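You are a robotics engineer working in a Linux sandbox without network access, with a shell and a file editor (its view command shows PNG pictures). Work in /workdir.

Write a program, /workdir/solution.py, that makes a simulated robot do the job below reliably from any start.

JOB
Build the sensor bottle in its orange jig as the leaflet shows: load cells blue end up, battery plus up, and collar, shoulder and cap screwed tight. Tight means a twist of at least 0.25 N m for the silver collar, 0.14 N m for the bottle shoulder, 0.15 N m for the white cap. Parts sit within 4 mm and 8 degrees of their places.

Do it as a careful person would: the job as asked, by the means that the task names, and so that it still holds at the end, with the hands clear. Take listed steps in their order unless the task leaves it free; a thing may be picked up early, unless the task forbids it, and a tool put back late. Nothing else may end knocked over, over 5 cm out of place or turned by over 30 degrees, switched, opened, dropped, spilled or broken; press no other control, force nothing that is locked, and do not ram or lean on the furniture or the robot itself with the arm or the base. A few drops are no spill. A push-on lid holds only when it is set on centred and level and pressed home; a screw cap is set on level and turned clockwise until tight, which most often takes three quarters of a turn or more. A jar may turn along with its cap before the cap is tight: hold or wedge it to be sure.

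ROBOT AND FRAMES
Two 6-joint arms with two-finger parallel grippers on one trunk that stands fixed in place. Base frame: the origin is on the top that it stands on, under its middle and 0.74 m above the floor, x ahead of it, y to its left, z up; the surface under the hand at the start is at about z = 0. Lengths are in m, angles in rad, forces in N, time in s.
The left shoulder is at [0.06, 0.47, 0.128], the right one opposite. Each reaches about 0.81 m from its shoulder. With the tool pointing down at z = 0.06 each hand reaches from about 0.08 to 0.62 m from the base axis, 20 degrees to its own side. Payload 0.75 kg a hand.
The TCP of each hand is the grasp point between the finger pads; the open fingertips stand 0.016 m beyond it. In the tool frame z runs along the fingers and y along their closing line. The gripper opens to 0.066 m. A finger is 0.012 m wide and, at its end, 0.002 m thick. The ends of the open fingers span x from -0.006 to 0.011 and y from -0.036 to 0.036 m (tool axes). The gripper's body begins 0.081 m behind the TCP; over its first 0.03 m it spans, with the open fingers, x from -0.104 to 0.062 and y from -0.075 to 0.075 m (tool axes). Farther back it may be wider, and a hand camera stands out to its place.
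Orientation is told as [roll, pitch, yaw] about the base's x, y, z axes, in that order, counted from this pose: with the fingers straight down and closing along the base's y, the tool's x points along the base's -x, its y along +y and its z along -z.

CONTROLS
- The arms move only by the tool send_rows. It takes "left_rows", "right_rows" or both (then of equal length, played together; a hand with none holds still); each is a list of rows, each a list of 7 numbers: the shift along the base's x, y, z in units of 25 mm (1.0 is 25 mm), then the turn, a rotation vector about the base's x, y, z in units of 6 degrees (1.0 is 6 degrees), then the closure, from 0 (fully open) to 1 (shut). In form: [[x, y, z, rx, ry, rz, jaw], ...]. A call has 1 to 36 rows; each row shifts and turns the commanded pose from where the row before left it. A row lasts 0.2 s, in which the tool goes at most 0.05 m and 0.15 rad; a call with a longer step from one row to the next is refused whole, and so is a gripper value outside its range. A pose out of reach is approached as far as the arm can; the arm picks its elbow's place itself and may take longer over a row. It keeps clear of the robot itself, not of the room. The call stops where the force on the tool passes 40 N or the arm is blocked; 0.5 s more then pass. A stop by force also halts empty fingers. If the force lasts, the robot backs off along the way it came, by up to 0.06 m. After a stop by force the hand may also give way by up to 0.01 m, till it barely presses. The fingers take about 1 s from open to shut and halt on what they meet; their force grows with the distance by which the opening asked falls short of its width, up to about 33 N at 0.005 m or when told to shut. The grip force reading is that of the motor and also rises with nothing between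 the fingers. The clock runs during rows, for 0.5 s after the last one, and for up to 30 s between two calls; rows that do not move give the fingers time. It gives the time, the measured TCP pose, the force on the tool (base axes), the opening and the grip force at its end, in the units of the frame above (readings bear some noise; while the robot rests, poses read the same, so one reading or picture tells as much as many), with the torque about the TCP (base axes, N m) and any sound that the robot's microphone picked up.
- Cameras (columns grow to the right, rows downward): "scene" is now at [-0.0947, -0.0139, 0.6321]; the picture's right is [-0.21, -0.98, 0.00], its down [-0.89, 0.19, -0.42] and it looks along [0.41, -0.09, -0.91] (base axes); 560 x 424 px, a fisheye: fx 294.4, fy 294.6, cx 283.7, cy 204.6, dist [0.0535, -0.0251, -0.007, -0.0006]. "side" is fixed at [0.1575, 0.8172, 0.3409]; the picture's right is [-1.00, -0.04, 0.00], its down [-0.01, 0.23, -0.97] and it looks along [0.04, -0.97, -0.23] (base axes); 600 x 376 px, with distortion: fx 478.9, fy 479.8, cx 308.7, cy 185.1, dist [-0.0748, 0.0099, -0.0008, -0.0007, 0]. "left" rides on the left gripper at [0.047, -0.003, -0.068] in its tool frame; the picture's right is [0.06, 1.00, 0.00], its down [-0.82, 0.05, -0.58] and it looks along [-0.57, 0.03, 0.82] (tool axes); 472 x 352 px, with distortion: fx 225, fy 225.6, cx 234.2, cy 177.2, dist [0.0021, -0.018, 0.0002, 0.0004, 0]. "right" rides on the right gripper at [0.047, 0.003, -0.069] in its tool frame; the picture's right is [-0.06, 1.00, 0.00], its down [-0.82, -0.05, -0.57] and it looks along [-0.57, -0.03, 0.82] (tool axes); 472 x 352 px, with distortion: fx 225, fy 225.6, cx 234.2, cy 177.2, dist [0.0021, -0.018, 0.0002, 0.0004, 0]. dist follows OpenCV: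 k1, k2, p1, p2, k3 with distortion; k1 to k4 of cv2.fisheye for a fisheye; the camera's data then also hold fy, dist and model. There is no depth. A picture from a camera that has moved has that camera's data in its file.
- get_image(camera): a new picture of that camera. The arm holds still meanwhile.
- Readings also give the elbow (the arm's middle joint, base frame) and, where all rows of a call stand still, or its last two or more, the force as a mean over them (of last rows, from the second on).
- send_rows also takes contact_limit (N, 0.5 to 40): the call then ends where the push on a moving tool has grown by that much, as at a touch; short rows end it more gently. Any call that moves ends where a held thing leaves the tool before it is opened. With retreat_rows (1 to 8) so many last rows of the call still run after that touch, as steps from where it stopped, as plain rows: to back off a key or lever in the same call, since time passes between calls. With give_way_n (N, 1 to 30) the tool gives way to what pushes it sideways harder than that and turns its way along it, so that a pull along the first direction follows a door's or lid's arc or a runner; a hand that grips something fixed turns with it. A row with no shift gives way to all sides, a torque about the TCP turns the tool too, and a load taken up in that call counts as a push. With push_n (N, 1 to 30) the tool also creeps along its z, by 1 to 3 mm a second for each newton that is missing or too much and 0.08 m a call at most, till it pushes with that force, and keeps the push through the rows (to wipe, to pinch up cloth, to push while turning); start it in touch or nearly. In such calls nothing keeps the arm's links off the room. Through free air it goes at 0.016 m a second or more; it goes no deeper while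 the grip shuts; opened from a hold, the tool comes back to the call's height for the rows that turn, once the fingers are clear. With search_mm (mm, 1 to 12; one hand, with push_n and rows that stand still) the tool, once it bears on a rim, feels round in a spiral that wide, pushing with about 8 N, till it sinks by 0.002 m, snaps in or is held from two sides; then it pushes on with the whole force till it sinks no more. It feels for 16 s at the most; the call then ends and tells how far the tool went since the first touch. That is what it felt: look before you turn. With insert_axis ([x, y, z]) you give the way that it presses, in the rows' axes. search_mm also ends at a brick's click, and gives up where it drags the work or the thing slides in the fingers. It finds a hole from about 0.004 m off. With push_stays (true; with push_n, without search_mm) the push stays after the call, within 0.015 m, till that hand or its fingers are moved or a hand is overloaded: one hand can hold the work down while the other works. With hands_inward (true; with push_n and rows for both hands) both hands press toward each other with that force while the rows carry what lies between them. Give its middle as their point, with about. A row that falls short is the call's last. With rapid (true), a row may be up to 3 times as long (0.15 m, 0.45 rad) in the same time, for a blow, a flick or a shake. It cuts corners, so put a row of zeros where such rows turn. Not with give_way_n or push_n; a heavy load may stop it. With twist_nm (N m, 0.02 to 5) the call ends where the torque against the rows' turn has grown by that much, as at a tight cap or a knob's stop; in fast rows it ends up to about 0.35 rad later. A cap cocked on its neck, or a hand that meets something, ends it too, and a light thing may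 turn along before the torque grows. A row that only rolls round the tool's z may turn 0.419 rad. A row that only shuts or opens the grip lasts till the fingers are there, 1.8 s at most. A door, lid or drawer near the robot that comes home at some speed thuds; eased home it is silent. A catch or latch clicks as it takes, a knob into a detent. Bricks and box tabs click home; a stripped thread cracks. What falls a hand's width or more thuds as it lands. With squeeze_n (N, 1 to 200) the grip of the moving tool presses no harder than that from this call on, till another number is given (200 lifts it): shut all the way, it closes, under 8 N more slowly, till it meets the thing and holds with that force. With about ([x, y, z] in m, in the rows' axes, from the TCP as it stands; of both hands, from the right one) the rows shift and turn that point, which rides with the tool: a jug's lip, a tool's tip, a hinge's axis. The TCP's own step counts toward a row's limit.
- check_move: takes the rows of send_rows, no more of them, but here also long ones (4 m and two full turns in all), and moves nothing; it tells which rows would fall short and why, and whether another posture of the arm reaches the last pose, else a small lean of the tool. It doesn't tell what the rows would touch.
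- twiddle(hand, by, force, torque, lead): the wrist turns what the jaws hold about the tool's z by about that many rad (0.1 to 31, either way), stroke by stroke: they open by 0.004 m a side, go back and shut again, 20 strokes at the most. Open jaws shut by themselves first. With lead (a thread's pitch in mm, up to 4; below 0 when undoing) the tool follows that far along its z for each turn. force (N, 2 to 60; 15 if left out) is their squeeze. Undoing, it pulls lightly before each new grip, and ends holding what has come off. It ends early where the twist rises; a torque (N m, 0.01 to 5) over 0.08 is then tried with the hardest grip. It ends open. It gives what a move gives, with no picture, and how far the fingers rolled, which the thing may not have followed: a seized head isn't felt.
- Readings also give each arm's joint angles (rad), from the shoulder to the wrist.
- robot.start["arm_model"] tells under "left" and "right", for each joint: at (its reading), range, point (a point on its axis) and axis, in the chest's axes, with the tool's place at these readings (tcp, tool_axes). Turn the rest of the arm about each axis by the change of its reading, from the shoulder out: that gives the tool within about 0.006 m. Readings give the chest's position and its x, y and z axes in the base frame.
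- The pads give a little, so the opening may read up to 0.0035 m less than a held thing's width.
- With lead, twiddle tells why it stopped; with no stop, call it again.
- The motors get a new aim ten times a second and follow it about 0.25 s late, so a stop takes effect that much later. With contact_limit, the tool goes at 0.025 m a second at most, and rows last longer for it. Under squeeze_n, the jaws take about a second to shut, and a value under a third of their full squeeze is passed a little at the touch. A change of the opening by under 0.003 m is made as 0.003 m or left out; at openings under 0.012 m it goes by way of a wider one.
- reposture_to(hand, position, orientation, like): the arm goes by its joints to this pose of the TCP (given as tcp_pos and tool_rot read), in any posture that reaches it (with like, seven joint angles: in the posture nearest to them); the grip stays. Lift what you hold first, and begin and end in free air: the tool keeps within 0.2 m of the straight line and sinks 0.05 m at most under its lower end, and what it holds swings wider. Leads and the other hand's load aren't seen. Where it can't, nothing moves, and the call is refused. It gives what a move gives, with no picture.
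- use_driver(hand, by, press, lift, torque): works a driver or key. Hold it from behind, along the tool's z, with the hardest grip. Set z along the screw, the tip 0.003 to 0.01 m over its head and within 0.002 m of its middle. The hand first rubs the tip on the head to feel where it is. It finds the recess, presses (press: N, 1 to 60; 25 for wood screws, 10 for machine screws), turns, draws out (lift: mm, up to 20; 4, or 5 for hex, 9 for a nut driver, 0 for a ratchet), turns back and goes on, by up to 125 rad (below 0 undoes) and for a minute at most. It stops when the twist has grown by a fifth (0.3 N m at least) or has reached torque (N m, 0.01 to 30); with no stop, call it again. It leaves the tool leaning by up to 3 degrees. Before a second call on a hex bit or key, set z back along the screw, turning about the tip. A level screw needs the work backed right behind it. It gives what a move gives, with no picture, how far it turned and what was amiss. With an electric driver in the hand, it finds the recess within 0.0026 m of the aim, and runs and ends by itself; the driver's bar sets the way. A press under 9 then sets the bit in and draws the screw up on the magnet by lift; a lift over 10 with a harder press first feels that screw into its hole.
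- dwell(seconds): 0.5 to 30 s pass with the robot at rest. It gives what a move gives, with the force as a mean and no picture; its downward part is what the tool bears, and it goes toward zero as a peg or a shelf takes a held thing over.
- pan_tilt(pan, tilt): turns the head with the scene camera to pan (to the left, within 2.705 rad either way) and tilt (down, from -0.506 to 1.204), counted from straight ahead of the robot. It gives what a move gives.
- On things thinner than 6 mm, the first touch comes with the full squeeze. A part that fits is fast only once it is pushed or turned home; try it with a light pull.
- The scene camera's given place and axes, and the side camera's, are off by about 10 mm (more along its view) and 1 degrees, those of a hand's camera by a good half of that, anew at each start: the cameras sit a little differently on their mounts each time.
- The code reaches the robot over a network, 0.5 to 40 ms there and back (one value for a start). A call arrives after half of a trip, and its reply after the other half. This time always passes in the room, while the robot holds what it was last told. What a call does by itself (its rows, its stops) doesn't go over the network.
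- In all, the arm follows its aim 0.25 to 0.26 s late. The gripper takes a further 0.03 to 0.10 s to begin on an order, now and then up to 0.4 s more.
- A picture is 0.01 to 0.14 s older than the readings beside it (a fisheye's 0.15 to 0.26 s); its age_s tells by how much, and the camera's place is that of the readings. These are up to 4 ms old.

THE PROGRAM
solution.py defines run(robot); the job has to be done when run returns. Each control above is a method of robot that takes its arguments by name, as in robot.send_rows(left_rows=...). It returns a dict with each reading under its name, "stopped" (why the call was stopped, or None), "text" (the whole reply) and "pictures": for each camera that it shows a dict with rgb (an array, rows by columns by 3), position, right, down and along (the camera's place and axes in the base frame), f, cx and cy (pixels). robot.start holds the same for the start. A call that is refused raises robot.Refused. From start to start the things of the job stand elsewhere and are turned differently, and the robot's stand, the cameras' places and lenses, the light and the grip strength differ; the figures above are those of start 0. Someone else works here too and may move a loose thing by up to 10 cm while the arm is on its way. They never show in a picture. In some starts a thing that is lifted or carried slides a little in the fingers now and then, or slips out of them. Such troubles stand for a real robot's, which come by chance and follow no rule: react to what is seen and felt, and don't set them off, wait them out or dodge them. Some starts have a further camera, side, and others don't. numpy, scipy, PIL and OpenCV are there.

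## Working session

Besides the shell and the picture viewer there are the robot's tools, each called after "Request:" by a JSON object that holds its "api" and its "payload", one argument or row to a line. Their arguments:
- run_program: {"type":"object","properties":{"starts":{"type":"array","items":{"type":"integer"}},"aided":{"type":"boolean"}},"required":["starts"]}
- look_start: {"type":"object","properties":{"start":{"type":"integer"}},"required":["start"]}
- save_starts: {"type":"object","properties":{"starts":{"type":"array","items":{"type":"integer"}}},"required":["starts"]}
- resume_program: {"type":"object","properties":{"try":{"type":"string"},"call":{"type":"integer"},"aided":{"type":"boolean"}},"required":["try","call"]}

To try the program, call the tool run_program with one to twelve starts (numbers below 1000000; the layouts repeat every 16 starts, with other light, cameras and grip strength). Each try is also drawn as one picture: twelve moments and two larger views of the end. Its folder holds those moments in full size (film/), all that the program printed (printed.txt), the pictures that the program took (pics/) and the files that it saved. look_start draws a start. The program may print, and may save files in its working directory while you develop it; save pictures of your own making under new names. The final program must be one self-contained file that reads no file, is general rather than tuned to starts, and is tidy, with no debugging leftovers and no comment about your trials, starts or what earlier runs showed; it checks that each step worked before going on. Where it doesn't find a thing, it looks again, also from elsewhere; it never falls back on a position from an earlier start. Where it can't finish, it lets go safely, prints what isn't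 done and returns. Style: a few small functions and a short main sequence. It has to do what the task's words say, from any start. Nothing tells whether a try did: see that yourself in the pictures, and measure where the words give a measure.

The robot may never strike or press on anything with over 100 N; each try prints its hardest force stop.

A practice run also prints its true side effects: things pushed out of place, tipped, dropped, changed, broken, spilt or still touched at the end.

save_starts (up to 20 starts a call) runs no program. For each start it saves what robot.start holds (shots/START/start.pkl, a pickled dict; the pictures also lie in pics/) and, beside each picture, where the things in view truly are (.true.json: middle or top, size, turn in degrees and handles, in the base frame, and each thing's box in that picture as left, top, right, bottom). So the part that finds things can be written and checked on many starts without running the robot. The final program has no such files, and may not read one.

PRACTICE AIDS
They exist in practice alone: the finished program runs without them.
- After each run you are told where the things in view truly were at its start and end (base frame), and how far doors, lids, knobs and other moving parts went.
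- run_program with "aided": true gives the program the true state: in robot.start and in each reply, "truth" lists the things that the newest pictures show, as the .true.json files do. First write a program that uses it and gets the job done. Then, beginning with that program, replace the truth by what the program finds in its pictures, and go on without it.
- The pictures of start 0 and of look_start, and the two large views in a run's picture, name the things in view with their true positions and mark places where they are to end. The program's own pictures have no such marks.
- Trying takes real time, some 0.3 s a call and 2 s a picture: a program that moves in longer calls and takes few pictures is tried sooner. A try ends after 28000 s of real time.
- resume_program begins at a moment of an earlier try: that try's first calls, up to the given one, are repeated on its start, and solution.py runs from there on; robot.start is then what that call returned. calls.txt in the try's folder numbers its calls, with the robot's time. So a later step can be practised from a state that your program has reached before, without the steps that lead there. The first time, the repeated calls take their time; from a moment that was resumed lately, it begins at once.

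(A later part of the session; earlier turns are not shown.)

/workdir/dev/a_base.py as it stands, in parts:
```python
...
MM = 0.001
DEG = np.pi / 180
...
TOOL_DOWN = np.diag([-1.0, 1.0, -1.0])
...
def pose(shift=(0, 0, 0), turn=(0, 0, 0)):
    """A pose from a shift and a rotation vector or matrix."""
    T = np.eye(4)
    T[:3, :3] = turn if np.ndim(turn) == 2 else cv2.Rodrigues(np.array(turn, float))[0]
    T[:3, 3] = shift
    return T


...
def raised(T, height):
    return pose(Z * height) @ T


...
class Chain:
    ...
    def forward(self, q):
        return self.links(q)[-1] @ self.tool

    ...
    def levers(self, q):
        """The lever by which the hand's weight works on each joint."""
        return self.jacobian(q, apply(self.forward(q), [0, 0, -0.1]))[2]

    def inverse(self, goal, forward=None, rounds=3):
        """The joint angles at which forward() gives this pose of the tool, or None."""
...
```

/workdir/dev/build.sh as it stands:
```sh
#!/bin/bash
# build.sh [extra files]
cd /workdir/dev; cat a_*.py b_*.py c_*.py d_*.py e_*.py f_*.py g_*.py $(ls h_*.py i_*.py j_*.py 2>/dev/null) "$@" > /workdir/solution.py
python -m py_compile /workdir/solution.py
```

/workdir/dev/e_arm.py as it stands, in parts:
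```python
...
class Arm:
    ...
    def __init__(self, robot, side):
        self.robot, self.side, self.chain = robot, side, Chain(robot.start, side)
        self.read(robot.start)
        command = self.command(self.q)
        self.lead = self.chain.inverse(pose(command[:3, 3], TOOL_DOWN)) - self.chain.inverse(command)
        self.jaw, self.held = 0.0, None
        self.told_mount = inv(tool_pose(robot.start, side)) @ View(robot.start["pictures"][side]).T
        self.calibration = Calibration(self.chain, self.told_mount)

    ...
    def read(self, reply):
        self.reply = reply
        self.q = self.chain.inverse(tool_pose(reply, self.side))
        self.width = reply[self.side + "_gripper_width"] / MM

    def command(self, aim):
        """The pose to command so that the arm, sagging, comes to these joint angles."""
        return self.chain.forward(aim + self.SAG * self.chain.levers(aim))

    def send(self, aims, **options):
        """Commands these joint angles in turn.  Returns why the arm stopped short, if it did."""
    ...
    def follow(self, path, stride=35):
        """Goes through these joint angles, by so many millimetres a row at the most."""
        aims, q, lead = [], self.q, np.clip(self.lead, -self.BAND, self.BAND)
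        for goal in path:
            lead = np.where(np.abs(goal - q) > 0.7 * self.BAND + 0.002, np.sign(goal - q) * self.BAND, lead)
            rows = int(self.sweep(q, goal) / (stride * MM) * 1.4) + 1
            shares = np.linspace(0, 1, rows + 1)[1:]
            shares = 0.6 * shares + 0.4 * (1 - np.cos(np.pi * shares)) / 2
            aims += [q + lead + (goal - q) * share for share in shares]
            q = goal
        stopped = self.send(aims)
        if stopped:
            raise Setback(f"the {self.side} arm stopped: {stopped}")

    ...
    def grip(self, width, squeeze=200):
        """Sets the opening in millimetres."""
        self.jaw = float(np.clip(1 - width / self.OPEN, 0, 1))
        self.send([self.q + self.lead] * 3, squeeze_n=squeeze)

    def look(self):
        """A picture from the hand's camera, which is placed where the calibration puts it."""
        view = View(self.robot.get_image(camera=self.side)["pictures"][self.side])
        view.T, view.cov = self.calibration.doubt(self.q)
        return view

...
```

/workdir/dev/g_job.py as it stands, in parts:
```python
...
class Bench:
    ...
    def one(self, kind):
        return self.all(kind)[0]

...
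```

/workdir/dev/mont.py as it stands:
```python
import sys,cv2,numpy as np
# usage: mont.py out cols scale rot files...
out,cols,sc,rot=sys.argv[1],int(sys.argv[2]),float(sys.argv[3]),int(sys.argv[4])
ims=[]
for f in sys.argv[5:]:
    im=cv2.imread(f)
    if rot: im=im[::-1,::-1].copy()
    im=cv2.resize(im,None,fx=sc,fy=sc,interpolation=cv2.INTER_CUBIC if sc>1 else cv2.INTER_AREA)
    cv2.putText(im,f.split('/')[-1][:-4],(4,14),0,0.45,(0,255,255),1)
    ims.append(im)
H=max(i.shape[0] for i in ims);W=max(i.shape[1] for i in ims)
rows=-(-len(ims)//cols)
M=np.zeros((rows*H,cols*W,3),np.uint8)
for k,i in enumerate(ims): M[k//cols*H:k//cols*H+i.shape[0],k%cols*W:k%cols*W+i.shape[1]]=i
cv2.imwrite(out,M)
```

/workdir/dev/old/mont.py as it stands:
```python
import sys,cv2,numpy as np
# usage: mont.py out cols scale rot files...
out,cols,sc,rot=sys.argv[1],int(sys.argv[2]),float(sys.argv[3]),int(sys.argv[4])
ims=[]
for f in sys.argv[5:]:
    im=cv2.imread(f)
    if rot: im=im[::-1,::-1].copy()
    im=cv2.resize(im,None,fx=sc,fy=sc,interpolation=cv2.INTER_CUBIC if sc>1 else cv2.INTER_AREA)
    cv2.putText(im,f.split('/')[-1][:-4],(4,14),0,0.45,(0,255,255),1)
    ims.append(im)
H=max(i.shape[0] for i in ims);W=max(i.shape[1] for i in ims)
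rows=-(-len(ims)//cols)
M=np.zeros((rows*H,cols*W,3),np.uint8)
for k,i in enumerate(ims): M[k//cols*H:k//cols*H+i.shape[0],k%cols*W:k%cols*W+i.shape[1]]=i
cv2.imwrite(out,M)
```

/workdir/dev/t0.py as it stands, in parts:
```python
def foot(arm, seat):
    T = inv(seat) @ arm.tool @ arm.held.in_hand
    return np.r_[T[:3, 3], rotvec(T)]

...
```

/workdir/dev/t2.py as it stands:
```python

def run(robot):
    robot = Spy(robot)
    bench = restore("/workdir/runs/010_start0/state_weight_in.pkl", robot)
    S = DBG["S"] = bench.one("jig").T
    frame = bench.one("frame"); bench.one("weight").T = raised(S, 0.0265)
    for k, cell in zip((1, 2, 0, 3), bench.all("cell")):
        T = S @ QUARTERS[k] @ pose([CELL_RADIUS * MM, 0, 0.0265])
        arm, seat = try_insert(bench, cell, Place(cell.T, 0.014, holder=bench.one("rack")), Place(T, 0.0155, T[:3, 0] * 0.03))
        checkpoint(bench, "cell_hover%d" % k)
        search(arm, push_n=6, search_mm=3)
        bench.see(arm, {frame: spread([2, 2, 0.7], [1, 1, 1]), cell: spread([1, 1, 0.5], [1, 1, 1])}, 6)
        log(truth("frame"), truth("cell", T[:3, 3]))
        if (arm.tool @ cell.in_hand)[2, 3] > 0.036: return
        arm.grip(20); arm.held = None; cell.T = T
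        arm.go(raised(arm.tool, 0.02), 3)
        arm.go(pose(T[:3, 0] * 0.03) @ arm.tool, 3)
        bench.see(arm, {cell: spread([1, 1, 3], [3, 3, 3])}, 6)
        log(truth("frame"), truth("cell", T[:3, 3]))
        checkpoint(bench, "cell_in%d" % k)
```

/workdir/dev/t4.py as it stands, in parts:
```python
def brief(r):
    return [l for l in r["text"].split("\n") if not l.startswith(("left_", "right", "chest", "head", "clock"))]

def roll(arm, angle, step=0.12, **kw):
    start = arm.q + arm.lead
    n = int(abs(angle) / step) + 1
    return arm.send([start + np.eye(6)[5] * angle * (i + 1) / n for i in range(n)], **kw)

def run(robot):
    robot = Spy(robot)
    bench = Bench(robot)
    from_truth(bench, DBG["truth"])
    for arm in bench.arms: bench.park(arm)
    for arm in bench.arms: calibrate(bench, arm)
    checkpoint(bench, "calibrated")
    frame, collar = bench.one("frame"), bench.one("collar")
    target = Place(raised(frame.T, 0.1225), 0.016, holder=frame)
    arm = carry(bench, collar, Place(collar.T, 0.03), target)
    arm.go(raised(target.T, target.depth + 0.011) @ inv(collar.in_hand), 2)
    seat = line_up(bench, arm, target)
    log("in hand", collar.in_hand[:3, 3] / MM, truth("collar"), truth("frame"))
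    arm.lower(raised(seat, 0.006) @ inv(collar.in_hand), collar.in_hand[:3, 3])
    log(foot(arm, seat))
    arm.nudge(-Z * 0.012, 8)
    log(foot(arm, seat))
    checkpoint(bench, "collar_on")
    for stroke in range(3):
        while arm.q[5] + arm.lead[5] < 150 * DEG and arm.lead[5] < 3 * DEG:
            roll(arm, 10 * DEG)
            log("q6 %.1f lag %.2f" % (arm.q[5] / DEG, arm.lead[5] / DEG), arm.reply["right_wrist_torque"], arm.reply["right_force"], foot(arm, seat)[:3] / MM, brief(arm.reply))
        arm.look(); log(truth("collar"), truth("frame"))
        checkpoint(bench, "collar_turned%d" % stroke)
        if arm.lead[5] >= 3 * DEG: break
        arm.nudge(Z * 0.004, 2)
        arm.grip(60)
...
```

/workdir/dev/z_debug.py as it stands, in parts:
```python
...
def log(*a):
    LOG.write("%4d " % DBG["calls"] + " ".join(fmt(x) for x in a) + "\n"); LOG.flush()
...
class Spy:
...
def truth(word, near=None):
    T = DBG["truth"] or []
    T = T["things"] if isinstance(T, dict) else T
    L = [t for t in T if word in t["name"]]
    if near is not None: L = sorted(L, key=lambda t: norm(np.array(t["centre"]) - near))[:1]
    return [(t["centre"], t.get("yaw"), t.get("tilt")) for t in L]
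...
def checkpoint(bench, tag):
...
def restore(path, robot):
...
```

```bash
cd /workdir; cut -c1-200 runs/024_start0/log.txt | grep -v calibrate\  | awk '/q6/{n++; if(n%3==0||$5>0.6)print; next}{print}'
```

```text
  27 === checkpoint calibrated real 56 s
  27 plan collar 0.18 right tilt 0 0.7 s
  30 see collar [[-0.6 -0.4  0.1] mm [ 0.  -0.2  0. ] deg] 0.73/337
  32 see collar [[-0.2 -0.1 -0.3] mm [-0.4  0.1  0. ] deg] 0.77/446
  38 lowered [-0.1  0.6 -0.2]
  39 gripped 50.70 [[-0.5  0.3  0.2] mm [0.1 0.2 0.1] deg]
  44 see collar [[0.2 0.8 0.6] mm [ 0.2 -0.1 -0.1] deg] 0.75/466
  46 see collar [[ 0.1 -0.   0. ] mm [-0.1 -0.   0.1] deg] 0.68/408
  51 see frame [[ 0.2 -0.1  0. ] mm [-0.1 -0.1  0.1] deg] collar [[-0.  0. -0.] mm [0.  0.  0.1] deg] 0.97/86 0.69/422
  51 in hand [-1.3  0.2 24.5] [([0.255, -0.021, 0.158], -9.0, 1)] [([0.255, -0.02, 0.066], -90.0, 0)]
  60 [[-0.2 -0.2  5.5] mm [-0.   0.1  0.2] deg]
  61 [[0.  0.3 0.6] mm [ 0.7 -0.3  0.2] deg]
  61 === checkpoint collar_on real 85 s
  62 q6 16.3 lag 1.04 [-0.22, -0.1, 0.08] [2.4, 5.7, 3.6] [0.3 0.1 0.6] []
  63 q6 26.4 lag 0.97 [-0.22, 0.02, 0.1] [2.7, 6.5, 2.9] [ 0.6 -0.1  0.6] []
  64 q6 36.7 lag 0.65 [-0.37, 0.05, 0.12] [3.1, 8.5, 5.8] [ 0.8 -0.4  0.6] []
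  65 q6 46.4 lag 0.90 [-0.4, 0.0, 0.09] [4.5, 9.0, 6.5] [ 0.9 -0.9  0.9] []
  66 q6 56.6 lag 0.76 [-0.24, 0.02, 0.1] [2.5, 6.9, 4.5] [ 1.  -1.2  0.9] []
  67 q6 66.6 lag 0.78 [-0.22, 0.05, 0.08] [2.0, 7.8, 4.2] [ 1.1 -1.5  0.8] []
  68 q6 76.5 lag 0.80 [-0.21, 0.01, 0.13] [3.3, 6.2, 4.5] [ 1.  -1.8  0.8] []
  69 q6 86.4 lag 0.97 [-0.22, -0.02, 0.12] [1.9, 7.2, 3.2] [ 0.9 -2.1  0.8] []
  70 q6 96.5 lag 0.86 [-0.1, 0.08, 0.15] [1.2, 1.1, 1.8] [ 0.8 -2.4  0.7] []
  71 q6 106.7 lag 0.61 [-0.06, 0.05, 0.11] [0.8, 1.2, 0.5] [ 0.5 -2.6  0.7] []
  72 q6 116.3 lag 1.02 [-0.08, 0.08, 0.13] [1.3, 1.8, 1.0] [ 0.3 -2.8  0.6] []
  73 q6 126.6 lag 0.78 [-0.06, 0.15, 0.1] [0.9, 1.7, 0.9] [ 0.2 -3.   0.2] []
  74 q6 136.5 lag 0.85 [-0.1, 0.12, 0.13] [0.6, 2.0, 1.1] [-0.  -3.1  0.2] []
  75 q6 146.4 lag 0.89 [-0.12, 0.16, 0.09] [1.6, 2.1, 0.7] [-0.3 -3.2  0.1] []
  76 q6 156.8 lag 0.58 [-0.13, 0.15, 0.13] [1.6, 1.9, 0.5] [-0.6 -3.3  0.1] []
  77 [([0.254, -0.023, 0.137], -159.0, 1)] [([0.255, -0.021, 0.066], -91.0, 1)]
  77 === checkpoint collar_turned0 real 98 s
  83 q6 -145.6 lag 0.96 [-0.03, -0.01, 0.1] [0.5, 0.9, 2.2] [-1.2 -2.2  3.6] []
  84 q6 -135.8 lag 1.16 [-0.05, -0.18, 0.12] [-0.8, -0.3, 2.5] [-1.7 -2.2  3.6] []
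  85 q6 -125.6 lag 1.01 [-0.01, -0.03, 0.12] [-0.4, 0.5, 1.5] [-1.9 -2.1  3.6] []
  86 q6 -115.6 lag 1.03 [0.04, -0.16, 0.13] [-0.9, -1.2, 1.4] [-2.3 -2.   3.7] []
  87 q6 -105.7 lag 1.12 [0.12, -0.18, 0.13] [-3.3, -5.9, 0.1] [-2.7 -1.8  3.6] []
  88 q6 -95.7 lag 1.15 [-0.02, 0.04, 0.1] [0.0, 0.5, 1.6] [-2.7 -1.4  3.5] []
  89 q6 -85.8 lag 1.25 [0.08, -0.13, 0.1] [-2.1, -3.5, 0.3] [-2.6 -1.1  3.5] []
  90 q6 -76.0 lag 1.39 [0.09, -0.21, 0.13] [-2.4, -5.8, -0.2] [-2.4 -0.9  3.5] []
  91 q6 -66.0 lag 1.43 [-0.24, 0.07, 0.12] [-2.1, -1.4, 1.5] [-2.3 -0.5  3.5] []
  92 q6 -55.9 lag 1.27 [0.0, 0.13, 0.11] [1.0, 0.6, 2.1] [-2.3  0.5  3.2] []
  93 q6 -45.7 lag 1.06 [0.01, 0.08, 0.14] [1.3, 1.3, 1.5] [-1.9  0.7  3.2] []
  94 q6 -36.0 lag 1.42 [-0.04, -0.2, 0.08] [0.6, 0.4, 1.9] [-1.3  0.5  3.3] []
  95 q6 -26.0 lag 1.42 [-0.05, -0.07, 0.1] [1.8, 0.4, 2.6] [-0.8  0.6  3.2] []
  96 q6 -15.9 lag 1.26 [-0.07, -0.14, 0.16] [0.1, 0.5, 1.6] [-0.4  0.5  3.2] []
  97 q6 -6.0 lag 1.41 [-0.08, -0.05, 0.1] [0.2, 1.0, 2.1] [0.3 0.4 3.1] []
  98 q6 4.1 lag 1.34 [-0.07, -0.25, 0.06] [3.2, 4.3, 3.2] [1.2 1.3 2.8] []
  99 q6 14.0 lag 1.36 [-0.02, -0.06, 0.1] [2.9, 5.1, 3.0] [1.3 1.  2.7] []
 100 q6 24.1 lag 1.26 [-0.02, -0.18, 0.07] [2.4, 4.1, 2.4] [1.7 0.3 2.4] []
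 101 q6 34.1 lag 1.30 [-0.06, -0.11, 0.11] [3.6, 4.5, 3.4] [ 2.  -0.2  2.4] []
 102 q6 44.0 lag 1.43 [0.0, -0.03, 0.11] [1.3, 0.9, 1.7] [ 2.3 -1.   2.4] []
 103 q6 53.9 lag 1.50 [0.05, -0.11, 0.12] [1.6, 0.9, 0.6] [ 2.4 -1.5  2.3] []
 104 q6 64.1 lag 1.29 [-0.35, 0.02, 0.11] [0.8, 0.6, 2.2] [ 2.5 -1.9  2.2] []
 105 q6 74.3 lag 1.11 [-0.46, 0.06, 0.1] [3.5, 5.2, 5.4] [ 2.6 -2.2  2. ] []
 106 q6 84.4 lag 1.02 [-0.38, 0.28, 0.13] [4.1, 7.4, 5.6] [ 2.6 -2.6  1.8] []
 107 q6 94.2 lag 1.25 [-0.22, 0.01, 0.13] [1.9, 4.2, 1.5] [ 2.  -2.6  1.7] []
 108 q6 104.0 lag 1.44 [-0.29, 0.13, 0.11] [2.3, 3.1, 3.2] [ 1.9 -3.2  1.6] []
 109 q6 114.5 lag 0.93 [-0.24, 0.2, 0.12] [1.4, 4.6, 2.3] [ 1.5 -3.1  1.6] []
 110 q6 124.5 lag 0.94 [-0.26, 0.17, 0.13] [2.1, 3.7, 2.7] [ 1.  -3.   1.5] []
 111 q6 134.4 lag 0.96 [-0.24, 0.19, 0.13] [2.1, 3.9, 2.2] [ 0.6 -3.6  1.5] []
 112 q6 144.4 lag 1.00 [-0.27, 0.12, 0.12] [1.5, 3.5, 2.0] [ 0.3 -3.5  1.3] []
 113 q6 154.5 lag 0.94 [-0.21, 0.12, 0.14] [1.0, 4.0, 1.7] [ 0.1 -3.7  1.3] []
 114 [([0.255, -0.021, 0.135], -111.0, 0)] [([0.255, -0.02, 0.066], -91.0, 0)]
 114 === checkpoint collar_turned1 real 134 s
 120 q6 -145.5 lag 1.47 [-0.31, -0.01, 0.13] [1.5, 2.8, 5.5] [-1.4 -2.2  5.7] []
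 121 q6 -135.5 lag 1.39 [-0.3, -0.04, 0.14] [1.6, 3.5, 5.7] [-1.4 -2.   5.6] []
 122 q6 -125.2 lag 1.14 [-0.37, -0.09, 0.11] [0.6, 3.2, 6.1] [-1.6 -1.7  5.5] []
 123 q6 -115.5 lag 1.43 [-0.33, -0.07, 0.13] [2.0, 3.0, 6.1] [-1.8 -1.5  5.5] []
 124 q6 -105.2 lag 1.16 [-0.3, -0.06, 0.1] [1.1, 1.8, 6.2] [-1.8 -1.4  5.6] []
 125 q6 -95.6 lag 1.49 [-0.31, -0.04, 0.09] [1.0, 2.5, 4.4] [-1.9 -1.2  5.6] []
 126 q6 -85.3 lag 1.21 [0.27, -0.18, 0.1] [-3.0, -6.2, -0.1] [-1.9 -1.2  5.6] []
 127 q6 -75.5 lag 1.47 [-0.27, 0.0, 0.12] [1.7, 3.2, 5.5] [-2.  -0.6  5.5] []
 128 q6 -65.7 lag 1.63 [-0.27, -0.01, 0.15] [2.2, 4.6, 4.8] [-1.7 -0.2  5.4] []
 129 q6 -55.7 lag 1.60 [0.32, -0.19, 0.12] [-2.2, -6.4, 0.0] [-1.4 -0.1  5.5] []
 130 q6 -45.6 lag 1.54 [0.23, -0.12, 0.13] [0.1, -0.4, 1.0] [-1.3  0.6  5.2] []
 131 q6 -35.6 lag 1.55 [0.16, -0.17, 0.09] [-0.3, -0.5, 1.9] [-0.7  0.6  5.2] []
 132 q6 -25.8 lag 1.77 [0.01, -0.19, 0.11] [2.0, 4.9, 4.7] [-0.4  1.5  5. ] []
 133 q6 -15.7 lag 1.66 [0.0, -0.12, 0.12] [1.7, 4.0, 5.5] [0.4 1.4 5. ] []
 134 q6 -5.8 lag 1.73 [-0.28, -0.2, 0.11] [4.4, 6.9, 7.9] [0.8 0.7 5. ] []
 135 q6 4.4 lag 1.48 [-0.35, -0.07, 0.1] [3.3, 7.8, 8.7] [0.7 0.3 4.8] []
 136 q6 14.3 lag 1.66 [-0.36, -0.11, 0.08] [4.0, 7.3, 7.8] [1.1 0.  4.8] []
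 137 q6 24.3 lag 1.60 [-0.27, -0.13, 0.12] [1.2, 2.5, 5.8] [ 1.8 -0.3  4.9] []
 138 q6 34.5 lag 1.45 [-0.24, -0.15, 0.13] [1.1, 3.5, 6.2] [ 2.2 -0.8  4.8] []
 139 q6 44.5 lag 1.39 [-0.23, -0.09, 0.12] [1.9, 3.2, 5.6] [ 2.4 -1.3  4.7] []
 140 q6 54.2 lag 1.68 [-0.1, -0.21, 0.11] [0.0, -2.1, 3.4] [ 2.4 -1.8  4.7] []
 141 q6 64.4 lag 1.57 [-0.4, -0.08, 0.12] [1.9, 5.5, 6.4] [ 2.1 -1.6  4.2] []
 142 q6 74.4 lag 1.55 [-0.23, -0.12, 0.1] [0.7, 2.2, 5.8] [ 2.  -2.   4.2] []
 143 q6 84.4 lag 1.51 [-0.06, 0.05, 0.09] [-0.3, -0.9, 2.0] [ 1.8 -2.5  4.1] []
 144 q6 94.6 lag 1.30 [-0.06, 0.11, 0.13] [-0.4, -1.6, 3.6] [ 1.6 -2.8  4. ] []
 145 q6 104.3 lag 1.64 [0.05, -0.04, 0.1] [-1.5, -4.5, -0.6] [ 1.2 -2.9  3.9] []
 146 q6 114.5 lag 1.43 [0.08, 0.05, 0.11] [-1.0, -2.7, 0.5] [ 1.1 -3.2  3.9] []
 147 q6 124.6 lag 1.36 [0.08, 0.09, 0.11] [-0.5, -2.9, 0.5] [ 1.  -3.3  3.8] []
 148 q6 134.4 lag 1.56 [0.13, -0.17, 0.14] [-1.8, -5.0, 0.3] [ 0.8 -3.6  3.6] []
 149 q6 144.6 lag 1.34 [-0.24, 0.09, 0.13] [1.2, 4.1, 4.4] [ 0.4 -3.2  3.5] []
 150 q6 154.4 lag 1.52 [-0.04, -0.03, 0.12] [0.4, 1.1, 1.8] [ 0.2 -2.8  3.4] []
 151 [([0.255, -0.021, 0.133], -61.0, 0)] [([0.255, -0.02, 0.066], -91.0, 0)]
 151 === checkpoint collar_turned2 real 175 s
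```

```bash
cd /workdir/dev; python - <<'EOF'
s=open('e_arm.py').read()
s=s.replace('''        command = self.command(self.q)
        self.lead = self.chain.inverse(pose(command[:3, 3], TOOL_DOWN)) - self.chain.inverse(command)
        self.jaw, self.held = 0.0, None
''','''        self.lead, self.jaw, self.held = np.zeros(6), 0.0, None
''')
s=s.replace('''        stopped = self.send(aims)
        if stopped:''','''        stopped = self.send(aims)
        self.lead = np.clip(self.lead, -self.BAND, self.BAND)
        if stopped:''')
open('e_arm.py','w').write(s)
s=open('t4.py').read()
s=s[:s.index("def run(robot)")]+'''def run(robot):
    robot = Spy(robot)
    bench = restore("/workdir/runs/024_start0/state_collar_turned2.pkl", robot)
    frame, collar = bench.one("frame"), bench.one("collar")
    arm = bench.arms[1]; seat = raised(frame.T, 0.1225)
    def tell(tag): log(tag, "q6 %.1f" % (arm.q[5] / DEG), list(np.round(arm.lead * 1000).astype(int).tolist()), arm.reply["right_wrist_torque"][2], arm.reply["right_force"], foot(arm, seat)[:3] / MM, brief(arm.reply))
    tell("start")
    arm.grip(60); tell("opened")
    arm.lead[:] = 0
    roll(arm, -155 * DEG - arm.q[5], 0.3); tell("back")
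    arm.grip(0); tell("shut")
    checkpoint(bench, "regripped")
    n = 0
    while arm.q[5] + arm.lead[5] < 150 * DEG and arm.lead[5] < 8 * DEG and n < 30:
        twist = arm.reply["right_wrist_torque"][2]
        roll(arm, (5 if twist < 0.2 else 1.5) * DEG)
        if twist > 0.17 or arm.lead[5] > 1 * DEG: tell("turn"); n += 1
    arm.look(); log(truth("collar"), truth("frame"))
'''
open('t4.py','w').write(s)
EOF
./build.sh z_debug.py t0.py t4.py
```

```text
(no output)
```

Request:
{"api": "resume_program", "payload": {
  "try": "024_start0",
  "call": 151,
  "aided": true
}}

```text
start 0: the program ran to its end; ended at 284 s after 73 calls; force stops 0; side effects: sb collar is still touched; picture: runs/025_start0/film.png
truly, at the start (base frame, m): load cell middle [0.225, 0.277, 0.038], turned 0.0 degrees; black grip pad middle [0.281, 0.277, 0.051], turned 180.0 degrees; load cell middle [0.225, 0.222, 0.038], turned 0.0 degrees; black grip pad middle [0.281, 0.222, 0.051], turned 180.0 degrees; load cell middle [0.225, 0.167, 0.038], turned 0.0 degrees; black grip pad middle [0.281, 0.167, 0.051], turned 180.0 degrees; load cell middle [0.225, 0.112, 0.038], turned 0.0 degrees; black grip pad middle [0.281, 0.112, 0.051], turned 180.0 degrees; brass weight middle [0.32, -0.125, 0.062], turned -90.0 degrees; purple sensor board middle [0.304, -0.31, 0.007], turned -175.0 degrees; yellow battery middle [0.205, -0.256, 0.011], turned 74.0 degrees; teal light ring middle [0.118, -0.112, 0.005], turned 55.0 degrees; silver collar middle [0.147, 0.007, 0.015], turned 7.0 degrees; bottle shoulder middle [0.362, -0.014, 0.025], turned 66.0 degrees; white cap middle [0.192, -0.125, 0.009], turned -129.0 degrees; bottle frame middle [0.255, -0.02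, 0.066], turned -90.0 degrees
truly, at the end (base frame, m): load cell middle [0.225, 0.277, 0.038], turned 0.0 degrees; black grip pad middle [0.281, 0.277, 0.051], turned 180.0 degrees; load cell middle [0.225, 0.222, 0.038], turned 0.0 degrees; black grip pad middle [0.281, 0.222, 0.051], turned 180.0 degrees; load cell middle [0.225, 0.167, 0.038], turned 0.0 degrees; black grip pad middle [0.281, 0.167, 0.051], turned 180.0 degrees; load cell middle [0.225, 0.112, 0.038], turned 0.0 degrees; black grip pad middle [0.281, 0.112, 0.051], turned 180.0 degrees; brass weight middle [0.32, -0.125, 0.062], turned -90.0 degrees; purple sensor board middle [0.304, -0.31, 0.007], turned -175.0 degrees; yellow battery middle [0.205, -0.256, 0.011], turned 74.0 degrees; teal light ring middle [0.118, -0.112, 0.005], turned 55.0 degrees; silver collar middle [0.253, -0.019, 0.133], turned -6.0 degrees; bottle shoulder middle [0.362, -0.014, 0.025], turned 66.0 degrees; white cap middle [0.192, -0.125, 0.009], turned -129.0 degrees; bottle frame middle [0.254, -0.02, 0.067], turned -91.0 degrees
truly, parts that move: oscilloscope scale knob turns from 0 (shut) to 270 (open) degrees: 0 at the start, 0 to 0 on the way, 0 at the end
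```

```bash
cd /workdir; cut -c1-170 runs/025_start0/log.txt
```

```text
 151 start q6 154.4 [-2, 8, -2, 5, 10, 27] 0.12 [0.4, 1.1, 1.8] [ 0.2 -2.8  3.5] []
 152 opened q6 154.7 [-3, 6, 0, 5, 8, 21] 0.09 [0.2, -0.3, 1.4] [ 0.  -2.8  3.2] []
 153 back q6 -154.5 [0, 1, -21, -8, 10, -9] -0.08 [-2.4, -5.8, -3.2] [-3.9 -4.5 -2.5] []
 154 shut q6 -154.8 [1, 0, -11, -8, 2, -3] -0.02 [-4.1, -8.6, 0.3] [-3.3 -4.2 -0.1] []
 154 === checkpoint regripped real 153 s
 212 turn q6 135.0 [-5, -3, -9, 8, -2, 1] 0.27 [0.8, 1.3, 1.5] [-1.2 -4.8 -0.9] []
 213 turn q6 136.3 [-5, -2, -10, 7, -1, 4] 0.27 [-2.7, -7.4, 0.5] [-1.3 -4.9 -1. ] []
 214 turn q6 137.5 [-5, -2, -10, 7, 0, 8] 0.32 [1.5, 2.0, 1.4] [-1.3 -4.7 -1. ] []
 215 turn q6 139.4 [-5, -2, -10, 6, -1, 2] 0.33 [-3.2, -8.3, 0.1] [-1.5 -4.8 -1. ] []
 216 turn q6 140.5 [-5, -3, -9, 7, -2, 9] 0.36 [-0.3, -2.4, 0.9] [-1.5 -4.8 -1. ] []
 217 turn q6 142.3 [-4, -3, -10, 5, -1, 4] 0.35 [-0.7, -2.1, 0.2] [-1.6 -4.8 -1.1] []
 218 turn q6 143.2 [-5, -3, -9, 6, -1, 14] 0.36 [0.2, 1.6, 1.0] [-1.6 -4.7 -1.1] []
 219 turn q6 145.0 [-4, -2, -10, 5, 0, 9] 0.36 [-2.8, -9.2, -0.2] [-1.7 -4.7 -1.1] []
 220 turn q6 146.7 [-5, -3, -9, 6, -1, 6] 0.43 [0.8, 0.6, 0.0] [-1.8 -4.6 -1.1] []
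 221 turn q6 147.9 [-4, -3, -10, 4, 0, 11] 0.41 [0.9, 1.3, 0.0] [-1.8 -4.6 -1.1] []
 222 turn q6 149.3 [-5, -3, -10, 6, 0, 12] 0.44 [1.2, 0.6, -0.8] [-1.8 -4.6 -1.2] []
 223 turn q6 150.7 [-5, -4, -8, 5, -2, 15] 0.43 [1.2, 1.1, 0.5] [-1.9 -4.6 -1.2] []
 224 [([0.253, -0.019, 0.133], -6.0, 1)] [([0.254, -0.02, 0.067], -91.0, 1)]
```

```bash
cd /workdir/dev; python - <<'EOF'
s=open('e_arm.py').read()
s=s.replace('''        self.lead, self.jaw, self.held = np.zeros(6), 0.0, None
''','''        self.lead, self.bias, self.jaw, self.held = np.zeros(6), np.zeros(6), 0.0, None
''')
s=s.replace("forward(aim + self.SAG * self.chain.levers(aim))","forward(aim + self.SAG * self.chain.levers(aim) + self.bias)")
s=s.replace('''        self.lead = np.clip(self.lead, -self.BAND, self.BAND)
        if stopped:''','''        lead = np.clip(self.lead, -self.BAND, self.BAND)
        self.lead, self.bias = lead, 0.9 * (self.bias + self.lead - lead)
        if stopped:''')
open('e_arm.py','w').write(s)
s=open('t4.py').read()
s=s[:s.index("def run(robot)")]+'''def run(robot):
    robot = Spy(robot)
    bench = restore("/workdir/runs/025_start0/state_regripped.pkl", robot)
    frame, collar = bench.one("frame"), bench.one("collar")
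    arm = bench.arms[1]; seat = raised(frame.T, 0.1225); arm.bias = np.zeros(6)
    def tell(tag): log(tag, "q6 %.1f" % (arm.q[5] / DEG), list(np.round(arm.lead * 1000).astype(int).tolist()), arm.reply["right_wrist_torque"][2], arm.reply["right_force"], foot(arm, seat)[:3] / MM, brief(arm.reply))
    roll(arm, 150 * DEG); tell("half")
    roll(arm, 160 * DEG, twist_nm=0.15); tell("twist")
    arm.send([arm.q + arm.lead] * 5); tell("rest")
    arm.grip(60); tell("open")
    roll(arm, -100 * DEG, 0.14); tell("back")
    arm.grip(0); tell("shut")
    for i in range(18):
        roll(arm, 6 * DEG); tell("turn")
        if arm.lead[5] > 6 * DEG: break
    arm.look(); log(truth("collar"), truth("frame"))
'''
open('t4.py','w').write(s)
EOF
./build.sh z_debug.py t0.py t4.py
```

```text
(no output)
```

Request:
{"api": "resume_program", "payload": {
  "try": "025_start0",
  "call": 154,
  "aided": true
}}

```text
start 0: the program ran to its end; ended at 266 s after 25 calls; force stops 0; side effects: sb collar is still touched; picture: runs/026_start0/film.png
truly, at the start (base frame, m): load cell middle [0.225, 0.277, 0.038], turned 0.0 degrees; black grip pad middle [0.281, 0.277, 0.051], turned 180.0 degrees; load cell middle [0.225, 0.222, 0.038], turned 0.0 degrees; black grip pad middle [0.281, 0.222, 0.051], turned 180.0 degrees; load cell middle [0.225, 0.167, 0.038], turned 0.0 degrees; black grip pad middle [0.281, 0.167, 0.051], turned 180.0 degrees; load cell middle [0.225, 0.112, 0.038], turned 0.0 degrees; black grip pad middle [0.281, 0.112, 0.051], turned 180.0 degrees; brass weight middle [0.32, -0.125, 0.062], turned -90.0 degrees; purple sensor board middle [0.304, -0.31, 0.007], turned -175.0 degrees; yellow battery middle [0.205, -0.256,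 0.011], turned 74.0 degrees; teal light ring middle [0.118, -0.112, 0.005], turned 55.0 degrees; silver collar middle [0.147, 0.007, 0.015], turned 7.0 degrees; bottle shoulder middle [0.362, -0.014, 0.025], turned 66.0 degrees; white cap middle [0.192, -0.125, 0.009], turned -129.0 degrees; bottle frame middle [0.255, -0.02, 0.066], turned -90.0 degrees
truly, at the end (base frame, m): load cell middle [0.225, 0.277, 0.038], turned 0.0 degrees; black grip pad middle [0.281, 0.277, 0.051], turned 180.0 degrees; load cell middle [0.225, 0.222, 0.038], turned 0.0 degrees; black grip pad middle [0.281, 0.222, 0.051], turned 180.0 degrees; load cell middle [0.225, 0.167, 0.038], turned 0.0 degrees; black grip pad middle [0.281, 0.167, 0.051], turned 180.0 degrees; load cell middle [0.225, 0.112, 0.038], turned 0.0 degrees; black grip pad middle [0.281, 0.112, 0.051], turned 180.0 degrees; brass weight middle [0.32, -0.125, 0.062], turned -90.0 degrees; purple sensor board middle [0.304, -0.31, 0.007], turned -175.0 degrees; yellow battery middle [0.205, -0.256, 0.011], turned 74.0 degrees; teal light ring middle [0.118, -0.112, 0.005], turned 55.0 degrees; silver collar middle [0.272, -0.044, 0.134], turned -9.0 degrees; bottle shoulder middle [0.362, -0.014, 0.025], turned 66.0 degrees; white cap middle [0.192, -0.125, 0.009], turned -129.0 degrees; bottle frame middle [0.263, -0.031, 0.071], turned -92.0 degrees
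```

```bash
cd /workdir; cut -c1-220 runs/026_start0/log.txt
```

```text
 155 half q6 -5.2 [-1, 8, -26, 2, 31, 3] 0.10 [1.7, 3.3, 1.6] [ 0.1  0.3 -0.5] []
 156 STOPPED send_rows stopped in row 24 (right hand): the torque grew by the amount asked; the commanded pose is now the measured one
 156 twist q6 147.9 [0, 0, 0, 0, 0, 0] -0.12 [0.7, 1.4, -0.6] [-1.4 -5.9 -1.1] ['stopped in row 24 (right hand): the torque grew by the amount asked; the commanded pose is now the measured one']
 157 rest q6 147.7 [0, 0, -1, 0, 1, 3] -0.05 [0.7, 1.7, 0.3] [-1.4 -6.  -1.3] []
 158 open q6 147.6 [0, 0, -1, 1, 2, 5] -0.10 [0.1, 2.5, 0.4] [-1.2 -5.9 -1.3] []
 159 back q6 48.0 [1, 1, -4, 1, 8, -2] -0.10 [2.3, 6.6, 2.0] [ 0.1 -3.1 -1.8] []
 160 shut q6 47.9 [-2, 0, -4, 4, 8, 1] -0.12 [2.8, 6.5, 0.9] [-0.3 -2.9 -1.9] []
 161 turn q6 52.4 [-1, 1, -4, 2, 10, 27] 0.44 [2.2, 3.5, 1.4] [-0.4 -2.9 -2. ] []
 162 turn q6 58.0 [-5, 1, -4, 5, 8, 34] 0.67 [2.3, 4.3, 0.4] [-1.5 -2.8 -2.1] []
 163 turn q6 64.6 [-7, 1, -5, 0, 6, 23] 0.29 [0.1, 2.3, 0.3] [-3.8 -2.7 -2. ] []
 164 turn q6 70.5 [-11, 1, -4, -3, 5, 25] 0.39 [-0.7, 1.5, -0.3] [-5.8 -2.  -1.9] []
 165 turn q6 76.1 [-13, 1, -4, -4, 5, 31] 0.57 [-1.1, -1.5, 0.6] [-7.2 -1.6 -1.8] []
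 166 turn q6 83.1 [-14, 1, -3, -5, 4, 15] 0.00 [-1.0, 5.2, 3.9] [-7.8 -1.4 -1.2] []
 167 turn q6 89.0 [-14, 4, -5, -6, 7, 17] 0.17 [-1.1, -0.6, 0.0] [-8.  -1.5 -0.6] []
 168 STOPPED send_rows stopped in row 1 (right hand): the held thing left the tool; the commanded pose is now the measured one
 168 turn q6 95.4 [0, 0, 0, 0, 0, 0] 0.01 [2.0, 2.7, 1.7] [-4.  -1.1  1.9] ['stopped in row 1 (right hand): the held thing left the tool; the commanded pose is now the measured one']
 169 turn q6 101.0 [0, 0, 0, -4, 2, 8] 0.08 [-0.1, 2.4, 1.6] [-4.7 -0.5  1.9] []
 170 turn q6 106.7 [0, 1, -1, -4, 3, 13] 0.10 [2.1, 3.8, 3.0] [-4.7 -0.6  1.9] []
 171 turn q6 112.9 [0, 1, -2, -4, -1, 9] 0.09 [-1.7, -3.2, -0.2] [-5.1 -1.8  1.8] []
 172 turn q6 118.6 [-1, -1, 2, -5, -1, 14] 0.09 [1.8, 0.8, 1.3] [-5.3 -0.8  2. ] []
 173 turn q6 124.6 [-1, 0, 1, -8, 4, 14] 0.11 [1.1, 4.9, 3.3] [-5.9 -0.1  2. ] []
 174 turn q6 131.0 [-1, 0, 0, -6, 0, 8] 0.07 [-0.8, -1.3, 1.3] [-6.3 -1.   2.2] []
 175 turn q6 136.9 [-1, 0, 1, -7, 3, 10] 0.09 [2.0, 7.1, 3.4] [-6.3 -0.2  2. ] []
 176 turn q6 143.0 [-2, -1, 2, -6, 3, 7] 0.11 [1.6, 4.9, 2.7] [-6.3 -0.1  2. ] []
 177 turn q6 148.7 [-1, 0, 1, -6, 2, 13] 0.06 [-0.4, 1.4, 1.5] [-6.5 -0.6  2. ] []
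 178 turn q6 154.5 [-1, 1, 0, -8, 6, 15] 0.09 [-0.7, 2.8, 0.7] [-6.9 -0.   2. ] []
 179 [([0.272, -0.044, 0.134], -9.0, 14)] [([0.263, -0.031, 0.071], -92.0, 14)]
```

```bash
cd /workdir; ls runs/026_start0/film | head -30; python dev/mont.py /tmp/m.png 2 1 0 $(ls runs/026_start0/film/* | tail -2) $(ls runs/026_start0/pics/*.png | tail -1)
```

```text
00_226s.png
01_226s.png
02_238s.png
03_238s.png
04_238s.png
05_251s.png
06_251s.png
07_264s.png
08_264s.png
09_264s.png
10_266s.png
11_266s.png
```

View /tmp/m.png

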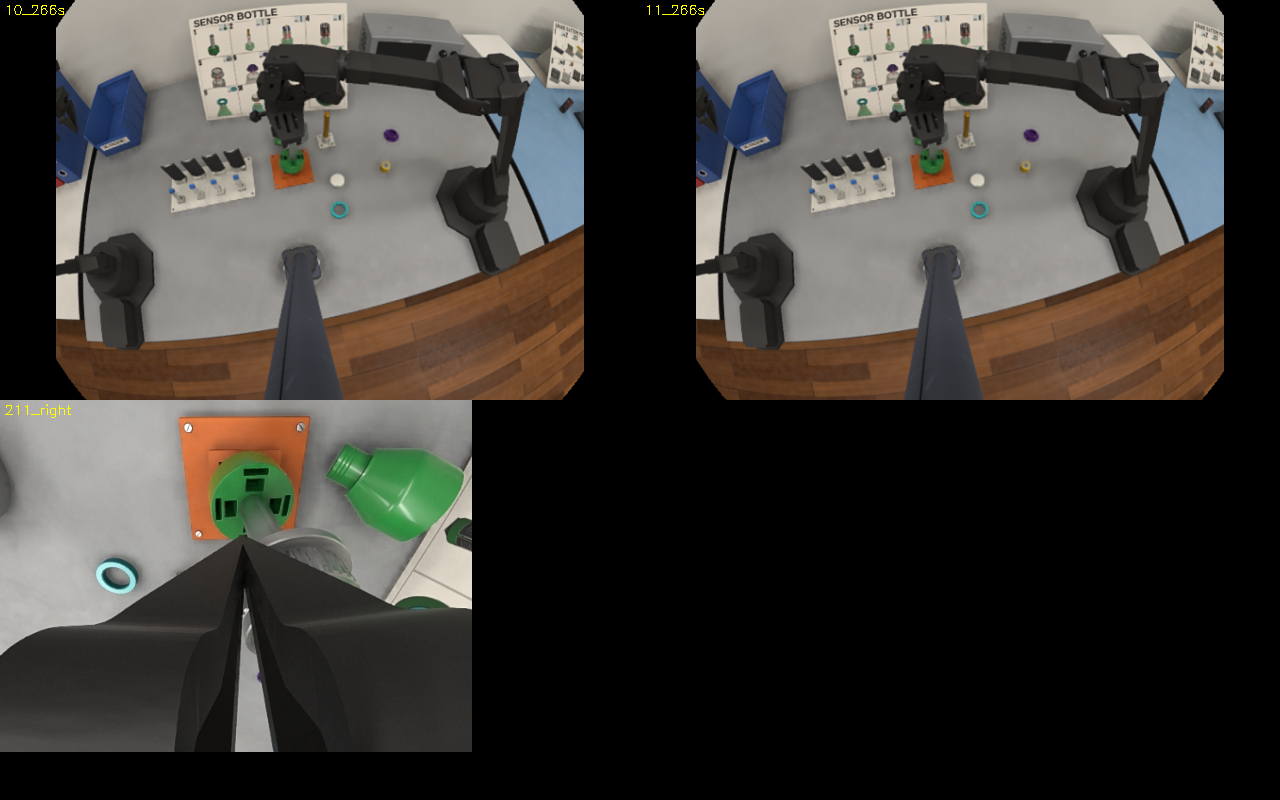

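```bash
cd /workdir/dev; cat t1.py t2.py | grep -n "Place(" ; python - <<'EOF'
import json,glob
for n in range(16):
    T=json.load(open(glob.glob(f'/workdir/shots/{n}/pics/*scene.true.json')[0]))
    T=T['things'] if isinstance(T,dict) else T
    print(n,' '.join('%s(%d,%d%s)'%(k[:4],t['centre'][0]*1000,t['centre'][1]*1000,',%d'%t['yaw'] if k=='shoulder' else '') for k in ('frame','collar','board','battery','shoulder','ring','cap') for t in T if k in t['name']))
EOF
```

```text
34:    arm, seat = try_insert(bench, part, Place(part.T, 0.019, holder=bench.one("stand")), Place(raised(S, 0.036), 0.09))
44:        arm, seat = try_insert(bench, cell, Place(cell.T, 0.014, holder=bench.one("rack")), Place(T, 0.0155, T[:3, 0] * 0.03))
0 fram(255,-20) coll(147,7) boar(304,-310) batt(205,-256) shou(362,-14,66) ring(118,-112) cap(192,-125)
1 fram(255,-20) coll(23,-248) boar(381,12) batt(397,-59) shou(269,-312,-138) ring(106,-47) cap(185,-118)
2 coll(129,51) boar(89,-90) batt(294,-140) shou(159,-324,-63) ring(237,-89) cap(452,-103)
3 fram(305,-120) coll(425,-53) boar(154,-132) batt(431,-204) shou(263,-436,-138) ring(254,-551) cap(272,-231)
4 fram(305,-70) coll(191,-60) boar(109,-338) batt(117,-83) shou(255,-333,-92) ring(426,-6) cap(162,-141)
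5 fram(255,-70) coll(381,89) boar(137,-79) batt(273,-333) shou(233,-234,-112) ring(181,-358) cap(148,-213)
6 fram(255,-70) coll(180,-173) boar(345,-490) batt(296,-358) shou(332,25,109) ring(455,-250) cap(154,-94)
7 fram(255,-20) coll(136,-190) boar(219,-235) batt(422,-138) shou(418,66,44) ring(144,-25) cap(431,-277)
8 fram(305,-70) coll(175,32) boar(459,-254) batt(153,-43) shou(406,-55,-163) ring(458,-331) cap(258,-284)
9 coll(101,-257) boar(195,-300) batt(319,-228) shou(82,-89,86) ring(397,-220) cap(332,-64)
10 coll(148,-11) boar(336,-184) batt(463,-46) shou(457,66,10) ring(179,-153) cap(427,-128)
11 fram(255,-20) coll(389,-56) boar(329,-352) batt(419,-192) shou(154,-55,12) ring(308,-270) cap(233,-416)
12 coll(113,148) boar(291,-162) batt(202,-102) shou(97,-17,130) ring(240,-330) cap(150,-156)
13 fram(255,-20) coll(377,38) boar(438,-371) batt(160,22) shou(170,-107,25) ring(370,-64) cap(257,-143)
14 fram(155,-20) coll(313,62) boar(124,-317) batt(-3,-129) shou(-73,-176,-41) ring(284,-254) cap(-64,-322)
15 fram(205,30) coll(122,-106) boar(56,-319) batt(363,-153) shou(-57,-153,113) ring(253,-319) cap(108,38)
```

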